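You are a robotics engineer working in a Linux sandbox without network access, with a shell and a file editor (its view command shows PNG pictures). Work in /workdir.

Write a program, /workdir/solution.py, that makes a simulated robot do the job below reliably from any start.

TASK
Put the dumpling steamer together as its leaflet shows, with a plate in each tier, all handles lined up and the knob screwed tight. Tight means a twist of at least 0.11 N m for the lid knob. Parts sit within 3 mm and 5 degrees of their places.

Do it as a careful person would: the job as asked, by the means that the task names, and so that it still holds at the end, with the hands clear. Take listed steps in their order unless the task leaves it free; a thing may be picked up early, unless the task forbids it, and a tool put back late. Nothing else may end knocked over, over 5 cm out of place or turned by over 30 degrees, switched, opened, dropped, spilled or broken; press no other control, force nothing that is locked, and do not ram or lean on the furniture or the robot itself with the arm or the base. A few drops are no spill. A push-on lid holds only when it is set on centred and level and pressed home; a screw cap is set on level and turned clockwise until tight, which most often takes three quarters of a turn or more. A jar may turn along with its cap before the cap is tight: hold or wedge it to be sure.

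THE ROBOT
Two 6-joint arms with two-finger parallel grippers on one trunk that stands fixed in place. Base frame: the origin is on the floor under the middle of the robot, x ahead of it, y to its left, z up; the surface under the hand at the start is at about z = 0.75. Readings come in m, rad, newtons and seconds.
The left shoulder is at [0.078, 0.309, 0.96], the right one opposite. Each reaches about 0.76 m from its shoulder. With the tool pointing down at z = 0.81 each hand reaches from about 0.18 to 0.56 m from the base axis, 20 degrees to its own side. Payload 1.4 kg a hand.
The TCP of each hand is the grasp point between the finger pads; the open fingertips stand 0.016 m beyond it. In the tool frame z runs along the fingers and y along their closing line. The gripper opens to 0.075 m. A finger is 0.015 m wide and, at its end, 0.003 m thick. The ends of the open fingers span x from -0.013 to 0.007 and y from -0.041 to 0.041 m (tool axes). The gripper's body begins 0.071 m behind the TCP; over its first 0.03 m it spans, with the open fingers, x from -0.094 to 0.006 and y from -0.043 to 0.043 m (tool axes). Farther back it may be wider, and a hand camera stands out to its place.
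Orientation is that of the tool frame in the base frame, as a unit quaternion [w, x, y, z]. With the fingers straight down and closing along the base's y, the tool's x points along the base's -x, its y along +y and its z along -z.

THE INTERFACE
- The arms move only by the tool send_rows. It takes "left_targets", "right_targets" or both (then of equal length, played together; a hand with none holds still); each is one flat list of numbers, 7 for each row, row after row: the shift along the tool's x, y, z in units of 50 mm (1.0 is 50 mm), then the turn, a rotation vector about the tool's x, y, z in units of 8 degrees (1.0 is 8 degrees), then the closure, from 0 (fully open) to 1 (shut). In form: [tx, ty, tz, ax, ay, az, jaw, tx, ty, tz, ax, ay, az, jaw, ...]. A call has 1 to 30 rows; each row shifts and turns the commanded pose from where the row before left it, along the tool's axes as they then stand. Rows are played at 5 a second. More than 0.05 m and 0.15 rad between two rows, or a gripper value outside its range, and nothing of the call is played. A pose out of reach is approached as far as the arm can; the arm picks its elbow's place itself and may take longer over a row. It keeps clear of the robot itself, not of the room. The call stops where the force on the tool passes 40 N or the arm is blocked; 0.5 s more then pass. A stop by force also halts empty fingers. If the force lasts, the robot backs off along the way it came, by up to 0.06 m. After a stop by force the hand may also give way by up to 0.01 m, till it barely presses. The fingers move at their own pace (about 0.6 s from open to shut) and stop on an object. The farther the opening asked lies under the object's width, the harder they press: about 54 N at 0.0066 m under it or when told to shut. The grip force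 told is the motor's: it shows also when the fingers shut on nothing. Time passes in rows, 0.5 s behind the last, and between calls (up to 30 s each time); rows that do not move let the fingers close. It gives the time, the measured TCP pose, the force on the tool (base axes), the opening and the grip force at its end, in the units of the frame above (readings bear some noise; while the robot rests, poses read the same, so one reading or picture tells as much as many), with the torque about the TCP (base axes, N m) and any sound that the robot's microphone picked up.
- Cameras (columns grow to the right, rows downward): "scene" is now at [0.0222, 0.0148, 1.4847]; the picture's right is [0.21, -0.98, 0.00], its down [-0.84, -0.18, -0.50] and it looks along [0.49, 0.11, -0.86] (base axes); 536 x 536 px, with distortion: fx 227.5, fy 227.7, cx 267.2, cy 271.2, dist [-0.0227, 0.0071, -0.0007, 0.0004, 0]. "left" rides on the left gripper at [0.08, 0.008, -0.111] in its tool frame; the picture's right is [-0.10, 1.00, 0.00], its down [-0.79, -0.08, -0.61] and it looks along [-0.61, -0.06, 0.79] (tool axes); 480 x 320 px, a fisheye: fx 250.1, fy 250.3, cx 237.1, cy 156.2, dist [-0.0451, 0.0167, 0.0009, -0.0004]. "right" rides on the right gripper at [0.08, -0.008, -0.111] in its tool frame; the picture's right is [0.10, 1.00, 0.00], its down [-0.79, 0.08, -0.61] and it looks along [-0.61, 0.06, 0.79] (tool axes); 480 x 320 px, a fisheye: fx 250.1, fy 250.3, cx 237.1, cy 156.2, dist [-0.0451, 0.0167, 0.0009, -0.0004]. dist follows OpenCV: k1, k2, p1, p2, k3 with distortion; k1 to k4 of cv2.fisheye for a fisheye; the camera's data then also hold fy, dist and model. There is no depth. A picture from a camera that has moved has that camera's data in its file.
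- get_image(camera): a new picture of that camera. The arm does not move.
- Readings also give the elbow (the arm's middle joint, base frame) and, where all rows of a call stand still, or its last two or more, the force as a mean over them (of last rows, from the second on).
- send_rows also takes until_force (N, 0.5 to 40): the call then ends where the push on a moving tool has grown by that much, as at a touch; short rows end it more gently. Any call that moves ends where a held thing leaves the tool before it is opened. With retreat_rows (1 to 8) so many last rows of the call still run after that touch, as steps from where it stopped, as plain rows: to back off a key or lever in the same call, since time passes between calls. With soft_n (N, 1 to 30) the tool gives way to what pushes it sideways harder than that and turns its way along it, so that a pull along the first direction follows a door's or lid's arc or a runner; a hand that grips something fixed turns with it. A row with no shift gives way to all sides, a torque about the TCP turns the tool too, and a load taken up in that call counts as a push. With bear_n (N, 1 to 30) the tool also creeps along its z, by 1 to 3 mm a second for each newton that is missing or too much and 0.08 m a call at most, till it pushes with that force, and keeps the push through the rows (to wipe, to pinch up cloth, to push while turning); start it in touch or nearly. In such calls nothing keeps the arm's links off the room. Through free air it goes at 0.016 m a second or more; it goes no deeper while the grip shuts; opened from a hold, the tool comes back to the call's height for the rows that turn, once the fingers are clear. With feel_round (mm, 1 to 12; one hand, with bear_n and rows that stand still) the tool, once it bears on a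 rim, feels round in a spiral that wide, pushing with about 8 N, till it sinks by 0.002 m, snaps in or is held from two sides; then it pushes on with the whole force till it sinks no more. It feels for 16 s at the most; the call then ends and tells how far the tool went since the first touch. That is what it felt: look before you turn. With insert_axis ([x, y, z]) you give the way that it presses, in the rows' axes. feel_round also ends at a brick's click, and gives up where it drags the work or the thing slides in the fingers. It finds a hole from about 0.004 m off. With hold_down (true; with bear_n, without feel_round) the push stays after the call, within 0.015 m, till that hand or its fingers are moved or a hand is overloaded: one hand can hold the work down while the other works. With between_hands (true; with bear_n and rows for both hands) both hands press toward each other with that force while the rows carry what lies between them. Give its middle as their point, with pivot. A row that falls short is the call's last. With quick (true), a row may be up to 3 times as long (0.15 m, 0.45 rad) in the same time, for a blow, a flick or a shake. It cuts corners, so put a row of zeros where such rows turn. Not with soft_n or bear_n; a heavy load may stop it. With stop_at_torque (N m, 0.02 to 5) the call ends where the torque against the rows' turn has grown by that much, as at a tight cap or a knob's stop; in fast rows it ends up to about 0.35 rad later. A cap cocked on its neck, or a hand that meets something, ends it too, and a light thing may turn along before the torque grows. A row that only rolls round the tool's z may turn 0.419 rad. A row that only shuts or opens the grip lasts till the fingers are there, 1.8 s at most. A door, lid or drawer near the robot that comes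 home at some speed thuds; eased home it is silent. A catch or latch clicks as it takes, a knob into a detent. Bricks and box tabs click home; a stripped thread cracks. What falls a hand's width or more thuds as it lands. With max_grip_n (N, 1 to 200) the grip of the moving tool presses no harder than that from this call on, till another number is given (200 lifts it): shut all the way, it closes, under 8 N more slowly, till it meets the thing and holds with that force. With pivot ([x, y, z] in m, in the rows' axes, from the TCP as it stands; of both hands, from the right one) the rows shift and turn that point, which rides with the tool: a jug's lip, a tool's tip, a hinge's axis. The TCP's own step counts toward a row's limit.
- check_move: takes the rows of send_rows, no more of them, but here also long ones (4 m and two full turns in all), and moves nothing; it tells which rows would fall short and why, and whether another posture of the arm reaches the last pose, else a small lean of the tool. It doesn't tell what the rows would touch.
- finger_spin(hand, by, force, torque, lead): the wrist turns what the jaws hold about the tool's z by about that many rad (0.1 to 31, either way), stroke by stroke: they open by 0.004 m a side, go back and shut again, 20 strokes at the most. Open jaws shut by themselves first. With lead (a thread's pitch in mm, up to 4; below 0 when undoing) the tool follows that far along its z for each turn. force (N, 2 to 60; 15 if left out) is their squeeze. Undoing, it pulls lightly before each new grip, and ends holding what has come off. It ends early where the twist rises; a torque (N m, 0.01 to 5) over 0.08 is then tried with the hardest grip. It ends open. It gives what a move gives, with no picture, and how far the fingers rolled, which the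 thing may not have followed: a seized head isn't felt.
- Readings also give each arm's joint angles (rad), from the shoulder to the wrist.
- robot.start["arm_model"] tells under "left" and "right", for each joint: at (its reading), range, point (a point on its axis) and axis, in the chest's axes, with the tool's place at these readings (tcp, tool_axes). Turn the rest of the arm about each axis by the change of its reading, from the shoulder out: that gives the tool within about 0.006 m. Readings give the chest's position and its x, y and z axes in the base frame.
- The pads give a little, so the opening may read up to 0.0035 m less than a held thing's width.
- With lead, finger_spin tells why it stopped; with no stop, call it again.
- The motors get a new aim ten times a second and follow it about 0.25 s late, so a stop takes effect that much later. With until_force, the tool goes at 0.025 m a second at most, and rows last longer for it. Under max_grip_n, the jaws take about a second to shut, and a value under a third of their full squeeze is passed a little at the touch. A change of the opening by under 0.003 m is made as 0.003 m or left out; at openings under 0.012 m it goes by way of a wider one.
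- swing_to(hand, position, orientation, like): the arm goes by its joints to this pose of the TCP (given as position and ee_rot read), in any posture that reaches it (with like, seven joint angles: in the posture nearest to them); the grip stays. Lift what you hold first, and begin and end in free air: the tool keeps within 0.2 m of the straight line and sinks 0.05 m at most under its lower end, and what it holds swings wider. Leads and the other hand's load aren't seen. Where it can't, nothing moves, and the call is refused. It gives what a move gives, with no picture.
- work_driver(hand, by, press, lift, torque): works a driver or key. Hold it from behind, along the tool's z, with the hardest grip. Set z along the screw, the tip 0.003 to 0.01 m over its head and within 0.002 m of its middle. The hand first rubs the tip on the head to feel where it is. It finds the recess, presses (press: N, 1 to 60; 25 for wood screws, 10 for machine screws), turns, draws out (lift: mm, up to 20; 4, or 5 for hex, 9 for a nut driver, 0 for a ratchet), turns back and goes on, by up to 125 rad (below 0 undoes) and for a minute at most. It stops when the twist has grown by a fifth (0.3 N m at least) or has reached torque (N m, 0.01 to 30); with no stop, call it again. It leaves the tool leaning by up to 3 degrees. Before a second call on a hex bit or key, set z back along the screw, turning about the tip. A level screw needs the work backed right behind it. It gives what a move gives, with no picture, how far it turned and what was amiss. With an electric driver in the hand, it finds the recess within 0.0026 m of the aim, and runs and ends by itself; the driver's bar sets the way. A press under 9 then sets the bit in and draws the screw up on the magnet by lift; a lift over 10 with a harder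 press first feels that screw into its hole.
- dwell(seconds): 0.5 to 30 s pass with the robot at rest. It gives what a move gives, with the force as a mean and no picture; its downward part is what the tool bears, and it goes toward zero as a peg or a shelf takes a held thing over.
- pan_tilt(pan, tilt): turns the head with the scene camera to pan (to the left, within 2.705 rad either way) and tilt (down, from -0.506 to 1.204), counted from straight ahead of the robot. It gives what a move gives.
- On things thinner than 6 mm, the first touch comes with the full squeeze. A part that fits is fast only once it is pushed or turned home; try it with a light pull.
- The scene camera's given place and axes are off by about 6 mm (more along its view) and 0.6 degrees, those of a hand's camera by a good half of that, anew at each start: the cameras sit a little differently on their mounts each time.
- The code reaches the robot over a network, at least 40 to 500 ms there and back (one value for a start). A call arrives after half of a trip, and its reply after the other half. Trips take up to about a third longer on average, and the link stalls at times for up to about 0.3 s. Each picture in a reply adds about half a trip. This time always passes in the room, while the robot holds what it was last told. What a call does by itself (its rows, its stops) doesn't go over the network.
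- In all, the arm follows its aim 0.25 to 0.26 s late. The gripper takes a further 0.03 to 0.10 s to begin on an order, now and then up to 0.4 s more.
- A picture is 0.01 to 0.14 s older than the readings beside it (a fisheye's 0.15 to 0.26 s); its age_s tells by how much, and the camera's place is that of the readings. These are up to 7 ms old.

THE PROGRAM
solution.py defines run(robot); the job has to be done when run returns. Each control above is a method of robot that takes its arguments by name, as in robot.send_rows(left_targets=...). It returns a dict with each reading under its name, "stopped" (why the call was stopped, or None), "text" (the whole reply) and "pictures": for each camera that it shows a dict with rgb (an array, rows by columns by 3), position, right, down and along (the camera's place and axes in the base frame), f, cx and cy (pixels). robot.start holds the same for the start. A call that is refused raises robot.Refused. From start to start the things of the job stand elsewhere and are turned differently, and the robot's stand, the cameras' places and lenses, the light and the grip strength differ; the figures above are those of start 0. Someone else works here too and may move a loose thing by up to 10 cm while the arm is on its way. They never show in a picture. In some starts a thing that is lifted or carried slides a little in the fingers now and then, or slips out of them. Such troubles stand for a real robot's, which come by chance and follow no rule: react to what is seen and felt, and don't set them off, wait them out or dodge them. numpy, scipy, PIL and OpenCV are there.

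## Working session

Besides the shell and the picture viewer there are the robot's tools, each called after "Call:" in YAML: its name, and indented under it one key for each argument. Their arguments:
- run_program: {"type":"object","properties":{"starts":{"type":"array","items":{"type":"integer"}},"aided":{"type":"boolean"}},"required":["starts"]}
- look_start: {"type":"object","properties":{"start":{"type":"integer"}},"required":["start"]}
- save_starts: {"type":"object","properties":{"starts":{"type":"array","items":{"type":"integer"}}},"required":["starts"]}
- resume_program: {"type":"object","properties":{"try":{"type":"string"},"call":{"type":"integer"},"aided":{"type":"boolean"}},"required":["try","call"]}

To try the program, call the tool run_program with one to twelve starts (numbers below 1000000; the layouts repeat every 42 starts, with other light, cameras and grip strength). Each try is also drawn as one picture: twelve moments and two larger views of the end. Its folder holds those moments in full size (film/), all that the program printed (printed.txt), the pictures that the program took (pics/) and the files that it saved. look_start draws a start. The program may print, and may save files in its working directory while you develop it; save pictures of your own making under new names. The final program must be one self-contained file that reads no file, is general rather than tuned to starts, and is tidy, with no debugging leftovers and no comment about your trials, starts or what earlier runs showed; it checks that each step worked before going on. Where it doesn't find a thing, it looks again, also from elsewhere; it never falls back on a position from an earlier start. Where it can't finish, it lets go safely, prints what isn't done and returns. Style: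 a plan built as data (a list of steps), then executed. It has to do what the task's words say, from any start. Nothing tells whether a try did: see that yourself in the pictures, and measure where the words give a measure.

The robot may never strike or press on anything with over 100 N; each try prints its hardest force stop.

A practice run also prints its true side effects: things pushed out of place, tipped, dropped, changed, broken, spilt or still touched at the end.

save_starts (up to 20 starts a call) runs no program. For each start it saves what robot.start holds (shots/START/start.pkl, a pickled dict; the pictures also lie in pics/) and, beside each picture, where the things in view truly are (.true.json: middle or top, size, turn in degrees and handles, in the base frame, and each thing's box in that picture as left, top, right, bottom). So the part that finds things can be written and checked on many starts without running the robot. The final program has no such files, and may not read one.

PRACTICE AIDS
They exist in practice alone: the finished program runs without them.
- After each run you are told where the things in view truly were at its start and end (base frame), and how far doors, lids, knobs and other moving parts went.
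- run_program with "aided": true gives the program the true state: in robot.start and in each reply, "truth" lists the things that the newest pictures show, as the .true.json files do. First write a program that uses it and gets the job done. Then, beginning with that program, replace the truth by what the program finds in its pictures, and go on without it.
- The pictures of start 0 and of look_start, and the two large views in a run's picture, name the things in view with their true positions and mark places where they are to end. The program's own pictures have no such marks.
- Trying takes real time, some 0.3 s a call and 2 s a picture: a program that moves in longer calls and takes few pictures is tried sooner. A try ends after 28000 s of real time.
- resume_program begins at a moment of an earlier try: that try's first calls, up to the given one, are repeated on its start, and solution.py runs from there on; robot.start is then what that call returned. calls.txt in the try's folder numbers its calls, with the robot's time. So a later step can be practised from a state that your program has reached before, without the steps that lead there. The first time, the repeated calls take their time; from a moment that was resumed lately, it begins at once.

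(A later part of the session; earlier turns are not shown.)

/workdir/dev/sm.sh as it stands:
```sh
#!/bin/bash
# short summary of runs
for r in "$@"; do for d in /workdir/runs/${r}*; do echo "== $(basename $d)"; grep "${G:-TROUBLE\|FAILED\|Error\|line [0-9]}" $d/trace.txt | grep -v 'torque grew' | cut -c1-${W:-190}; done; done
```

```bash
cd /workdir; G='TROUBLE\|FAILED\|Error\|line [0-9]\|PLAN knob\|POSES' dev/sm.sh 025
```

```text
== 025_start20
 145.8 c78 TROUBLE the knob cannot be looked at study_knob<find<lay_out_knob
 145.8 c80 TROUBLE the knob cannot be looked at study_knob<find<lay_out_knob
 145.8 c82 TROUBLE the knob cannot be looked at study_knob<find<lay_out_knob
 455.4 c239 TROUBLE the knob cannot be looked at study_knob<find<mount_knob
 455.4 c240 TROUBLE the knob cannot be looked at study_knob<find<mount_knob
 455.4 c241 TROUBLE the knob cannot be looked at study_knob<find<mount_knob
 455.4 c242 TROUBLE the knob cannot be looked at study_knob<find<mount_knob
 455.4 c243 TROUBLE the knob cannot be looked at study_knob<find<mount_knob
 455.4 c243 FAILED knob on the stud
== 025_start21
 411.4 c238 TROUBLE the left hand has no free way travel<go_to_look<study_knob
 411.4 c239 TROUBLE the left hand has no free way travel<go_to_look<study_knob
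 411.4 c240 TROUBLE the left hand has no free way travel<go_to_look<study_knob
 411.4 c241 TROUBLE the left hand has no free way travel<go_to_look<study_knob
 411.4 c242 TROUBLE the left hand has no free way travel<go_to_look<study_knob
 411.4 c242 FAILED knob on the stud
== 025_start23
 146.0 c72 TROUBLE the knob cannot be looked at study_knob<find<lay_out_knob
 146.0 c74 TROUBLE the knob cannot be looked at study_knob<find<lay_out_knob
 146.0 c76 TROUBLE the knob cannot be looked at study_knob<find<lay_out_knob
 384.9 c194 TROUBLE the plate is not in the right hand find_load<view<look
 542.9 c271 TROUBLE the knob cannot be looked at study_knob<find<mount_knob
 542.9 c272 TROUBLE the knob cannot be looked at study_knob<find<mount_knob
 542.9 c273 TROUBLE the knob cannot be looked at study_knob<find<mount_knob
 542.9 c274 TROUBLE the knob cannot be looked at study_knob<find<mount_knob
 542.9 c275 TROUBLE the knob cannot be looked at study_knob<find<mount_knob
 542.9 c275 FAILED knob on the stud
== 025_start34
 382.5 c191 TROUBLE the plate is not in the right hand find_load<view<look
 537.6 c265   pic88 POSES 12 75 -1 10 7 10 2 18 1 13 26 23 23 15 6 8 3 knob err [-5.6  4.3  1.2] yaw 0.0 tilt 179.9/180
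 547.3 c267   pic89 POSES 10 76 6 3 12 8 19 25 27 15 1 3 3 2 8 9 7 knob err [-4.3  0.1  1.2] yaw 0.0 tilt 180.0/180
 547.3 c267 PLAN knob right final False cost 0.0 from [ 419.0 -327.0  775.0] to [291.0 145.0 775.0] tilt 33 yaw 80 -> 60
 598.1 c289   pic96 POSES -20 -20 -9 -28 -33 -25 -19 -23 -33 -19 -14 -21 -17 -13 -17 -18 -15 knob err [-121.6  506.6    5.0] yaw 0.0 tilt 73.0/69
 606.2 c291   pic97 POSES -13 -17 -13 -14 -20 -21 -19 -13 -11 -16 -17 -13 -16 -19 -21 -27 -28 knob err [-131.1  505.8    3.0] yaw 0.0 tilt 73.0/69
 606.2 c291 TROUBLE the knob is not where it seemed to be study_knob<find<fetch
 616.8 c295 TROUBLE the knob cannot be looked at study_knob<find<mount_knob
 616.8 c296 TROUBLE the knob cannot be looked at study_knob<find<mount_knob
 616.8 c297 TROUBLE the knob cannot be looked at study_knob<find<mount_knob
 616.8 c298 TROUBLE the knob cannot be looked at study_knob<find<mount_knob
 616.8 c298 FAILED knob on the stud
  File "solution.py", line 2010, in run
  File "solution.py", line 1860, in run
  File "solution.py", line 1981, in attempt
  File "solution.py", line 1986, in _snap
_pickle.PicklingError: Can't pickle <class '<run_path>.Part'>: import of module '<run_path>' failed
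```

```bash
cd /workdir && ls && wc -l src/*.py dev/*.py && cat src/a_geo.py src/b_shapes.py
```

```text
build.sh
dev
pics
runs
shots
solution.py
src
start0
   119 src/a_geo.py
   117 src/b_shapes.py
   327 src/c_vision.py
   139 src/d_scene.py
   151 src/e_arm.py
   159 src/f_hand.py
   132 src/g_plan.py
   201 src/h_job.py
   116 src/i_carry.py
    72 src/j_stack.py
    66 src/k_handles.py
   155 src/l_knob.py
   109 src/m_run.py
    22 dev/bias.py
    36 dev/bias2.py
    16 dev/crop.py
    36 dev/e1.py
    58 dev/e2.py
    44 dev/e3.py
    22 dev/e4.py
    21 dev/e4b.py
    33 dev/e5.py
    28 dev/e6.py
    31 dev/e7.py
     9 dev/e8.py
     6 dev/ed.py
    12 dev/end.py
    11 dev/fm.py
    20 dev/kin.py
    27 dev/kin0.py
    41 dev/lib0.py
    20 dev/lib1.py
    23 dev/mkset.py
    14 dev/mont.py
    22 dev/tune.py
    17 dev/vis0.py
    76 dev/vt.py
     9 dev/x1.py
    15 dev/x2.py
    28 dev/x3.py
    23 dev/x4.py
   149 dev/z_debug.py
  2732 total
import itertools
from collections import Counter
from dataclasses import dataclass, field
from functools import cached_property, lru_cache
from itertools import islice

import cv2
import numpy as np
from scipy.spatial.transform import Rotation

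MM = 1e-3
DEG = np.pi / 180
UP = np.array([0., 0., 1.])


# ---------------------------------------------------------------- geometry

def rot(vector):
    return Rotation.from_rotvec(vector).as_matrix()


def rotvec(R):
    return Rotation.from_matrix(R).as_rotvec()


def frame(p=(0, 0, 0), R=np.eye(3)):
    T = np.eye(4)
    T[:3, :3], T[:3, 3] = R, p
    return T


def level(p, yaw=0.):
    return frame(p, rot(UP * yaw))


def inverse(T):
    return frame(-T[:3, :3].T @ T[:3, 3], T[:3, :3].T)


def apply(T, points):
    """Points carried by a frame, or by each of several frames."""
    return np.asarray(points) @ np.swapaxes(T[..., :3, :3], -1, -2) + (T[:3, 3] if T.ndim == 2 else T[..., None, :3, 3])


def shifted(T, step):
    T = T.copy()
    T[..., :3, 3] += step
    return T


def turned(T, vector, centre):
    R = rot(vector)
    return frame(centre + R @ (T[:3, 3] - centre), R @ T[:3, :3])


def between(A, B, shares):
    """Frames on the straight way from A to B."""
    shares = np.asarray(shares, float)[:, None]
    T = np.tile(A, (len(shares), 1, 1))
    T[:, :3, :3] = rot(shares * rotvec(B[:3, :3] @ A[:3, :3].T)) @ A[:3, :3]
    return shifted(T, shares * (B - A)[:3, 3])


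def gap(A, B):
    """The distance and the angle between two frames."""
    return np.linalg.norm((B - A)[:3, 3]), np.arccos(np.clip(((A[:3, :3] * B[:3, :3]).sum() - 1) / 2, -1, 1))


def miss(A, B):
    """The distance between two frames, with their difference in height counting half."""
    return np.linalg.norm((B - A)[:3, 3] * [1, 1, .5])


def span(A, B):
    """One measure of how far two frames lie apart."""
    return np.dot(gap(A, B), (1, .1))


def unit(v):
    return v / (np.linalg.norm(v, axis=-1, keepdims=True) + 1e-12)


def heading(angle):
    return np.array([np.cos(angle), np.sin(angle), 0.])


def yaw_of(T):
    return np.arctan2(T[1, 0] - T[0, 1], T[0, 0] + T[1, 1])


def tilt_of(T):
    return np.arccos(np.clip(T[2, 2], -1, 1))


def wrap(angle, period=2 * np.pi):
    return (angle + period / 2) % period - period / 2


def apart(A, B):
    """Level distance between two frames."""
    return np.linalg.norm(A[:2, 3] - B[:2, 3])


def ring(r, z, n=72):
    a = np.arange(n) * 2 * np.pi / n
    return np.stack([r * np.cos(a), r * np.sin(a), np.full(n, z)], -1)


def lathe(profile, n=32):
    """Points of a turned body; the profile is (radius, height) in mm."""
    return np.vstack([ring(r, z, n) for r, z in profile]) * MM


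def rounded_box(centre, half, radius):
    """Points of a box with rounded edges, given in mm."""
    corners = np.array(list(itertools.product((-1, 1), repeat=3)))
    bulge = unit(np.array(list(itertools.product((0, .5, 1), repeat=3)))[1:])
    points = corners[:, None] * (np.array(half) - radius + radius * bulge)
    return (points.reshape(-1, 3) + centre) * MM


# ---------------------------------------------------------------- the parts

@dataclass
class Shape:
    """A part about the middle of its underside: z is its axis, x runs through its handles."""
    radius: float
    height: float
    solid: list                                  # rings that it fills: inner and outer radius, from, to
    rings: list = field(default_factory=list)    # visible circles: radius, height, half thickness, weight
    walls: list = field(default_factory=list)    # tubes: radius, from, to
    discs: list = field(default_factory=list)    # flat rings: inner radius, outer radius, height
    blacks: list = field(default_factory=list)   # convex black bodies, as points
    steels: list = field(default_factory=list)   # convex bright bodies that only hide others
    lines: list = field(default_factory=list)    # borders of black faces, as chains of points
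    handle_z: float = 0.

    @cached_property
    def surface(self):
        points = [lathe([(outer, low), (outer, high)], 24 if outer > 20 else 8) for _, outer, low, high in self.solid]
        if self.handle_z:
            points += [rounded_box((side * 86, 0, self.handle_z / MM), (8, 18, 5), 0)[::26] for side in (1, -1)]
        return np.vstack(points)

    @cached_property
    def pieces(self):
        """Convex bodies that together cover the part."""
        bodies = self.blacks + self.steels
        for inner, outer, low, high in self.solid:
            corners = lathe(itertools.product((inner, outer), (low, high)), 24).reshape(4, 24, 3)
            bodies += [corners[:, [k - 1, k]].reshape(-1, 3) for k in range(24)] if inner else [corners[2:].reshape(-1, 3)]
        return bodies

    def distance(self, points):
        """How far points in the part's frame lie outside it; below zero they lie within."""
        x, y, z = np.moveaxis(points / MM, -1, 0)
        r = np.hypot(x, y)
        boxes = [(np.maximum(inner - r, r - outer) if inner else r - outer, np.maximum(low - z, z - high))
                 for inner, outer, low, high in self.solid]
        if self.handle_z:
            boxes.append((np.abs(np.abs(x) - 83) - 11, np.abs(y) - 18, np.abs(z - self.handle_z / MM) - 5))
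        return np.min([np.linalg.norm(np.maximum(box, 0), axis=0) + np.minimum(np.max(box, 0), 0) for box in boxes], 0) * MM


def handles(z):
    return dict(handle_z=z * MM,
                blacks=[rounded_box((side * 85.9, 0, z), (8.1, 17.7, 5), 3.4) for side in (1, -1)],
                steels=[rounded_box((side * 75.5, 0, z), (4.5, 12, 2.5), .3) for side in (1, -1)])


SHAPES = {
    'pot': Shape(72 * MM, 70 * MM, [(69, 72, 0, 70), (0, 72, 0, 3)],
                 rings=[(71, 69.6, .85, 1), (72, 1.8, 0, .4)],
                 walls=[(71, 0, 67)], discs=[(0, 70, 2)], **handles(55.1)),
    'tier': Shape(72 * MM, 52 * MM, [(69, 72, 10, 52), (61, 68, 0, 13)],
                  rings=[(71, 51.7, .85, 1), (61.8, 12.9, 0, .6), (69.2, 13.8, 0, .4), (71.8, 9.4, 0, .4), (61.8, 0, 0, .5)],
                  walls=[(71, 11, 49), (65, 1, 11)], discs=[(63, 71, 12)], **handles(39.4)),
    'lid': Shape(72 * MM, 44 * MM, [(0, 72, 10, 17), (0, 68, 0, 10), (0, 62, 0, 23), (0, 48, 0, 28), (0, 30, 0, 32), (0, 3, 0, 44)],
                 rings=[(72, 11.9, 0, 1)],
                 walls=[(66.5, 1, 10)], discs=[(0, 71, 11), (0, 60, 18), (0, 45, 24), (0, 25, 29)], **handles(15.1)),
    'plate': Shape(67 * MM, 25 * MM, [(0, 67, 0, 3), (0, 8, 0, 25)],
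                   rings=[(67, 2.6, 0, 1), (62.2, 2, 0, .5)], discs=[(0, 66, 1)],
                   blacks=[lathe([(8.1, 20.6), (8.1, 25.1)]), lathe([(6.8, 4), (6.8, 20.6)])]),
    'knob': Shape(16 * MM, 24 * MM, [(0, 16, 15, 24), (0, 11, 0, 15)],
                  blacks=[lathe([(15.7, 15.6), (15.7, 22.4), (8, 24)]), lathe([(10.9, 0), (10.9, 15.6)])]),
}

# The border of an open finger as its hand's camera sees it, in the tool's frame.
FINGER_BORDER = np.array([(-41, 38.2, -31), (-29.8, 38.3, -13.3), (-15.6, 37.3, 1.9), (-3.6, 37.4, 15.6),
                          (4.9, 37.9, 16.7), (6, 40.2, 16.9), (5.9, 45.2, -9.8), (6.2, 50, -22.8), (5.6, 60.9, -47)]) * MM
SHAPES['fingers'] = Shape(0, 0, [], lines=[FINGER_BORDER, FINGER_BORDER[::-1] * [1, -1, 1]])

# Sections of a finger from its tip back: z, x from, x to, thickness (mm).
FINGER = [(16.5, -4, 6, 3), (2, -16, 6, 5.5), (-10, -27, 6, 8), (-23, -36, 6, 12.5), (-47, -52, 6, 24), (-71, -62, 6, 26)]
BODY = rounded_box((-44, 0, -86), (50, 45, 15), 0)
RACK = rounded_box((0, 0, -70), (6, 45, 10), 0)
WRIST = np.array([-44, 0, -166]) * MM
OPEN = 75 * MM


def finger_pieces(opening):
    for side in (1, -1):
        for piece in (FINGER[:3], FINGER[2:5], FINGER[4:]):
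            yield np.array([(x, side * (opening / 2 / MM + y), z)
                            for z, x0, x1, thick in piece for x in (x0, x1) for y in (0, thick)]) * MM


@dataclass(eq=False)
class Part:
    kind: str
    T: np.ndarray

    @property
    def shape(self):
        return SHAPES[self.kind]

    @property
    def p(self):
        return self.T[:3, 3]

    @property
    def middle(self):
        return apply(self.T, UP * .75 * self.shape.height)

    @property
    def bottom(self):
        return apply(self.T, self.shape.surface)[:, 2].min()


ON_SIDE, ON_HEAD = 73 * DEG, np.pi    # how far the knob's axis leans when it does not stand upright


def resting(kind, p, yaw, turn):
    """The frame of a part that is tipped by `turn`, then swung by `yaw`, and rests at p."""
    part = Part(kind, level(p, yaw) @ frame(R=rot(turn)))
    return shifted(part.T, p - np.array([*part.middle[:2], part.bottom]))
```

```bash
cd /workdir && cat src/h_job.py src/l_knob.py
```

```text
# ---------------------------------------------------------------- the job

KIT = ['pot'] + ['tier', 'plate'] * 3 + ['lid', 'knob']
RISE = {('pot', 'tier'): 60 * MM, ('tier', 'tier'): 42 * MM, ('tier', 'plate'): 13 * MM,
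        ('tier', 'lid'): 42 * MM, ('lid', 'knob'): 36 * MM}
THREAD = 4 * 2 * np.pi    # how far the knob turns on its stud
STRIDE = 10 * DEG         # between the grips along a stroke
TWIST = .25               # N m at which the knob is left; it counts as tight from 0.11
PARK = {'left': tool((.17, .55, 1.02), 60 * DEG, 10 * DEG), 'right': tool((.24, -.33, 1.), 0, 0)}
HEAD = dict(pan=.33, tilt=.95)
LEANS = ring(6 * DEG, 0, 6)


def all_round(T, count):
    return [T @ level((0, 0, 0), k * 2 * np.pi / count) for k in range(count)]


def turns_of(kind, T):
    """The frames that are as good as T for this kind of part."""
    return all_round(T, 2 if SHAPES[kind].handle_z else 24)


class Job:
    def __init__(self, robot):
        self.robot, readings = robot, dict(robot.start)
        self.hands = {side: Hand(robot, side, readings) for side in SIGN}
        self.loose, self.stack = [], []
        self.head_bias = np.eye(4)
        self.scene = None
        self.on_table = []
        self.ghosts = []
        self.failed = []
        self.failures = 0
        self.screwed = 0.

    def others(self, *parts):
        return [part for part in self.stack + self.loose if part not in parts]

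    def other_hand(self, hand):
        return self.hands['left' if hand.side == 'right' else 'right']

    @property
    def handled(self):
        """The parts of the stack that have handles, from the pot up."""
        return [part for part in self.stack if part.shape.handle_z]

    def on_stack(self, part):
        return apart(part.T, self.stack[0].T) < .06

    def place_for(self, kind, stack=None):
        """The frame that the next part takes on the stack."""
        below = [part for part in stack or self.stack if part.kind != 'plate'][-1]
        return level(below.p + UP * RISE[below.kind, kind], yaw_of(self.stack[0].T))

    # ------------------------------------------------------------ moving and looking

    def travel(self, hand, goal):
        load = apply(inverse(hand.grip), hand.load.shape.surface) if hand.load else None
        other = self.other_hand(hand)
        balls = other.balls if span(other.T, PARK[other.side]) > .08 else None

        def room_at(frames):
            return clearance(hand.side, frames, hand.width, self.others(hand.load), load, balls=balls)

        for _ in range(3):
            way = route(hand.side, hand.T, goal, room_at, .03) or route(hand.side, hand.T, goal, room_at, .015)
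            if not way:
                raise Trouble(f'the {hand.side} hand has no free way')
            hand.move(way, step=.025 if hand.load else .035)
            distance, angle = gap(hand.T, goal)
            if distance < .02 and angle < 8 * DEG:
                return
        raise Trouble(f'the {hand.side} hand does not get there')

    def park(self, hand):
        if gap(hand.T, PARK[hand.side])[0] > .03:
            self.travel(hand, PARK[hand.side])

    def viewpoints(self, p, distance, *parts):
        """(hand, tool frame) for free looks at a point, or at the parts there, from this far; the easiest first."""
        ahead = MOUNT['left'][:3, 3] * [1, 0, 1] + distance * np.array([-.36, 0, .93])
        frames = np.array([tool(p, yaw, tilt) @ frame(-ahead)
                           for yaw in np.arange(0, 360, 20) * DEG for tilt in np.arange(0, 46, 15) * DEG])
        options = [(cost, hand, T) for side, hand in self.hands.items()
                   for cost, T in zip(strain(side, frames) - joint_room(side, frames), frames) if np.isfinite(cost)]
        for _, hand, T in sorted(options, key=lambda option: option[0]):
            if (clearance(hand.side, T[None], OPEN, self.others())[0] > .025
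                    and not hidden(p + ring(.025, 0, 6), (T @ hand.mount)[:3, 3], self.others(*parts)).any()):
                yield hand, T

    def go_to_look(self, hand, T):
        self.park(self.other_hand(hand))
        if hand.opening != OPEN:
            hand.set_jaws(OPEN)
        self.travel(hand, T)

    def look(self, hand, parts, sigma=FIXED, reach=5 * DEG, leans=()):
        """Finds parts with a hand's camera and corrects what is believed of them and of the hand."""
        view, before, other = hand.view(), [part.T for part in parts], self.other_hand(hand)
        if apart(other.T, parts[0].T) < .12:
            view.blank_all(other.T, (*finger_pieces(other.width), BODY), 4)
        around = [part for part in self.others(hand.load, *parts) if apart(part.T, view.T) < .35]
        if locate(view, parts, sigma, around, reach, leans) < FOUND[parts[-1].kind]:
            for part, T in zip(parts, before):
                part.T = T
            raise Trouble(f'the {hand.side} camera does not find the {parts[-1].kind}')
        hand.trust(view)
        return view

    def is_hidden(self, parts):
        """Whether other parts hide most of these from the head."""
        due, in_all = (support(self.scene, parts, around)[..., 1].sum() for around in (self.others(*parts), ()))
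        return due < .5 * in_all

    def still_there(self, parts, sigma):
        """Whether the head sees these parts about where they are believed; it follows them if they have shifted."""
        seen = [Part(part.kind, part.T) for part in parts]
        if self.is_hidden(parts):
            return True
        if settle(self.scene, seen, sigma, self.others(*parts)) < .33:
            return False
        distance, angle = gap(seen[0].T, parts[0].T)
        if distance > 6 * MM or angle > 6 * DEG:
            for part, found in zip(parts, seen):
                part.T = found.T
        return True

    def find_stack(self):
        """Looks for the whole stack anew, by its top."""
        top = self.handled[-1]
        fits = []
        for T in proposals(self.scene, top.kind, top.p[2], 9):
            T = min(turns_of(top.kind, T), key=lambda T: gap(T, top.T)[1])
            parts = [Part(part.kind, T @ inverse(top.T) @ part.T) for part in self.stack]
            if apart(T, top.T) < .16:
                fits.append((settle(self.scene, parts, spread_of(8, 0, 0, 8)), parts))
        score, parts = max(fits, key=lambda fit: fit[0], default=(0, []))
        if score > .33:
            self.stack = parts

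    def forget(self, part):
        """Drops a part that is not where the head has seen it; the head is not believed there again."""
        self.loose.remove(part)
        self.ghosts.append(part)

    def is_ghost(self, part):
        return any(ghost.kind == part.kind and np.linalg.norm(ghost.middle - part.middle) < .02 for ghost in self.ghosts)

    def options(self, kind, known):
        """(quality, part) for where the head sees a missing part; the one whose turn it is may have landed on the stack."""
        fits = fresh(self.scene, kind, known)
        if self.stack and kind == KIT[len(self.stack)]:
            fits += [fit for fit in candidates(self.scene, kind, known, self.place_for(kind)[2, 3] + 4 * MM) if self.on_stack(fit[1])]
        return sorted((fit for fit in fits if not self.is_ghost(fit[1])), key=lambda fit: -fit[0])

    def survey(self):
        """With the arms out of the way, finds from the head all parts that are not yet on the stack."""
        for hand in self.hands.values():
            self.park(hand)
        self.scene = View(self.robot.get_image(camera='scene')['pictures']['scene'])
        self.scene.T = self.scene.T @ self.head_bias
        if self.stack and not self.still_there(self.stack, spread_of(5, 0, 0, 4)):
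            self.find_stack()
        kept = [part for part in self.loose if part.kind != 'knob' and self.still_there([part], spread_of(5, 2, 2, 5))]
        known = self.stack + kept
        missing = list((Counter(KIT[:-1]) - Counter(part.kind for part in known)).elements())
        found = kept + best_set({kind: self.options(kind, known) for kind in set(missing)}, missing)
        self.on_table += [apply(part.T, ring(.06, 0, 8))[:, :2] for part in found if part not in kept]
        knobs = [part for part in self.loose if part.kind == 'knob']
        self.loose = found + self.find_knob(self.stack + found, knobs)

    def find_knob(self, around, known):
        if len(self.stack) == len(KIT):
            return []
        places = [knob for knob in knob_places(self.scene, around) if not self.is_ghost(knob)]
        if known and (self.is_hidden(known) or any(np.linalg.norm(knob.middle - known[0].middle) < .02 for knob in places)):
            return known
        return places[:1]

    def search(self, kind):
        """Looks for a part with the hands' cameras: first behind the stack, then all over the table."""
        spots = [np.array([x, y, TABLE]) for y in (.1, -.22, .45) for x in (.55, .3)]
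        for pot in self.stack[:1]:
            spots = [pot.p + .16 * heading(angle) for angle in np.array([0, -50, 50]) * DEG] + spots
        for hand, T in (option for spot in spots for option in islice(self.viewpoints(spot, .32), 1)):
            self.go_to_look(hand, T)
            view, known = hand.view(), self.others()
            if kind == 'knob':
                fits = [max(knob_poses(view, knob, known), key=lambda fit: fit[0]) for knob in knob_places(view, known)[:3]]
                fits = [(score, Part(kind, T)) for score, T in fits]
            else:
                fits = fresh(view, kind, known)
            score, part = max(fits, key=lambda fit: fit[0], default=(0, None))
            if score > SURE[kind]:
                self.loose.append(part)
                self.on_table.append(part.p[None, :2])
                return
        raise Trouble(f'no {kind} is found')

    # ------------------------------------------------------------ the knob

    def study_knob(self, knob):
        """Looks from two sides whether the loose knob stands upright, lies on its side or stands on its head."""
        fits, gazes = [], []
        for hand, T in self.viewpoints(knob.middle, .19, knob):
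            gaze = unit(knob.middle - (T @ hand.mount)[:3, 3])
            if -.92 < gaze[2] < -.45 and all(gaze @ other < .8 for other in gazes) and len(gazes) < 2:
                self.go_to_look(hand, T)
                fits.append(knob_poses(hand.view(), knob, self.others(knob)))
                gazes.append(gaze)
        if not fits:
            raise Trouble('the knob cannot be looked at')
        best = max(zip(*fits), key=lambda pose: sum(score for score, _ in pose))
        if np.mean([score for score, _ in best]) < SURE['knob']:
            self.forget(knob)
            raise Trouble('the knob is not where it seemed to be')
        knob.T = between(best[0][1], best[-1][1], [.5])[0]

    def tippings(self, knob):
        """(cost, way) for laying the knob from its head onto its side, or for standing it up from there."""
        lean, after = (ON_HEAD, 102 * DEG) if tilt_of(knob.T) > 2 * np.pi / 3 else (ON_SIDE, 0)
        frames, costs = tipping_grips(lean, lean - after)
        ways = []
        for cost, spot in self.free_places(knob, self.stack)[:8]:
            goals = np.array([resting('knob', spot[:3, 3], yaw, [0, after, 0]) for yaw in np.arange(0, 360, 30) * DEG])
            for turn in all_round(np.eye(4), 18 if lean == ON_HEAD else 1):
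                found = transfer(knob, goals @ inverse(turn), False, self.others(knob), self.failed, (turn @ frames, costs))
                ways += [(way.cost + cost, way) for way in found]
        return ways

    def lay_out_knob(self):
        """Moves the knob aside while it can still be taken, if the finished stack would be in the way of the hands."""
        finished = list(self.stack)
        for kind in KIT[len(finished):-1]:
            finished.append(Part(kind, self.place_for(kind, finished)))
        for _ in range(4):
            self.survey()
            if self.failures > 2 or not any(part.kind == 'knob' and apart(part.T, finished[0].T) < .22 for part in self.loose):
                return
            knob, = self.find('knob')
            upright = tilt_of(knob.T) < ON_SIDE / 2
            if upright and any(way.cost < 3.5 for way in self.to_stack(knob, finished, knob)):
                return
            ways = self.relays(knob, finished) if upright else self.tippings(knob)
            if not ways:
                return
            way = min(ways, key=lambda way: way[0])[1]
            self.set_down(self.pick(way), way.goal)

    def mount_knob(self):
        """Sets the knob on the lid's stud, so that it sinks to the start of the thread."""
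        hand, goal = self.fetch(self.find('knob'))
        knob, lid, seat = hand.load, self.stack[-1], SEAT['knob']

        def at(up, aside=(0, 0, 0)):
            return level(lid.p + UP * (RISE['lid', 'knob'] + up) + aside, yaw_of(goal)) @ hand.grip

        self.travel(hand, at(seat + .03))
        self.look(hand, self.stack, reach=9 * DEG)
        for aside in [np.zeros(3), *ring(1.5 * MM, 0, 4)]:
            for _ in range(5):
                hand.reach(at(seat + 5 * MM, aside), .8 * MM, 2)
                self.look(hand, [lid])
                if apart(hand.T, at(0, aside)) < .8 * MM:
                    break
            hand.move([at(-3 * MM, aside)], step=1.5 * MM, until_force=25)
            self.look(hand, [lid])
            if knob.p[2] - lid.p[2] < RISE['lid', 'knob'] + seat / 2:
                break
            hand.move([at(seat + 4 * MM, aside)], **SLOW, onward=True)
        else:
            raise Trouble('the knob does not go onto the stud')
        hand.move([at(0)], **SLOW, onward=True)
        self.release(hand)
        knob.T = self.place_for('knob')
        self.loose.remove(knob)
        self.stack.append(knob)

    def plan_stroke(self):
        """Grips on the knob, one after another, along the longest clockwise turn that the left arm has room for."""
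        knob, balls, options = self.stack[-1], self.hands['right'].balls, []
        for tilt in np.array([10, 15, 20, 25, 30]) * DEG:
            grips = np.array([middle_grip('knob', yaw, tilt) for yaw in np.arange(90 * DEG, -151 * DEG, -STRIDE)])
            frames = shifted(grips, knob.p)
            cost = strain('left', frames) + np.where(clearance('left', frames, OPEN, [], balls=balls) < .025, np.inf, 0)
            for count in range(5, 14):
                for k in range(len(grips) - count + 1):
                    reach = np.ptp(joints('left', frames[k:k + count])[:, :5], axis=0).sum()
                    options.append((cost[k:k + count].max() + reach / 2 - count / 3, grips[k:k + count]))
        cost, grips = min(options, key=lambda option: option[0])
        if not np.isfinite(cost):
            raise Trouble('the left arm has no room to turn the knob')
        return grips


    def read_knob(self, hand, reach=5 * DEG):
        """Looks at lid and knob. Returns how high the knob stands on the lid."""
        lid, knob = self.stack[-2:]
        knob.T = level([*lid.p[:2], knob.p[2]])
        view = self.look(hand, [lid, knob], reach=reach)
        refine([view], [([lid], FIXED), ([knob], spread_of(0, 3, 0, 0))], (2, 1.5, 1, 1))
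        if quality(support(view, [knob])[0]) < FOUND['knob']:
            raise Trouble('the knob is not on the lid')
        hand.trust(view)
        return knob.p[2] - lid.p[2]

    def stroke(self, hand, frames, slowly):
        """Grips the knob and turns it along these frames. Returns the angle, and whether the twist has ended it."""
        hand.reach(frames[0], 1 * MM, 2)
        hand.set_jaws(0, SQUEEZE['knob'])
        if abs(hand.width - WIDTH['knob']) > 3 * MM:
            raise Trouble('the left hand has missed the knob')
        start = hand.read
        try:
            hand.move(shifted(frames[1:], UP * -2 * MM), turn=(2.1 if slowly else 5.1) * DEG, onward=True,
                      stop_at_torque=TWIST * (1 + self.failures / 5))
        except Trouble:
            if 'torque' not in hand.readings['stopped']:
                raise
        angle, stopped = gap(start, hand.read)[1], bool(hand.readings['stopped'])
        hand.set_jaws(OPENING['knob'])
        return angle, stopped

    def screw_knob(self):
        """The right hand holds the lid by its handle, and the left one turns the knob till the twist stops it twice."""
        hand, knob = self.hands['left'], self.stack[-1]
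        self.inspect()
        self.hold(self.handled[-2])
        grips = self.plan_stroke()
        hand.set_jaws(OPENING['knob'])
        self.travel(hand, back_off(shifted(grips[-1], knob.p), .045))
        self.read_knob(hand, 9 * DEG)
        hand.reach(back_off(shifted(grips[-1], knob.p), .025), 2 * MM)
        for part_way in (grips[-1:], grips[:len(grips) // 2:-1]):
            self.read_knob(hand)
            hand.move(shifted(part_way, knob.p), step=4 * MM, until_force=20)
        self.read_knob(hand)
        at, was_stopped = len(grips) // 2, False
        for _ in range(int(2 * THREAD / (STRIDE * (len(grips) - 1))) + 4):
            hand.move(shifted(grips[at::-1], knob.p))
            height = self.read_knob(hand)
            slowly = was_stopped or self.screwed + STRIDE * len(grips) > .95 * THREAD
            angle, stopped = self.stroke(hand, shifted(grips, knob.p), slowly)
            self.screwed += angle
            if stopped and was_stopped and angle < 5 * DEG:
                break
            at, was_stopped = min(int(angle / STRIDE), len(grips) - 1), stopped
        else:
            raise Trouble('the knob does not get tight')
        if self.screwed < .9 * THREAD and height > RISE['lid', 'knob'] - 3.5 * MM:
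            raise Trouble('the knob jams before it is down')
        hand.move([back_off(hand.T, .012), back_off(hand.T, .05)], step=.008)
        self.park(hand)
        self.unhold()
```

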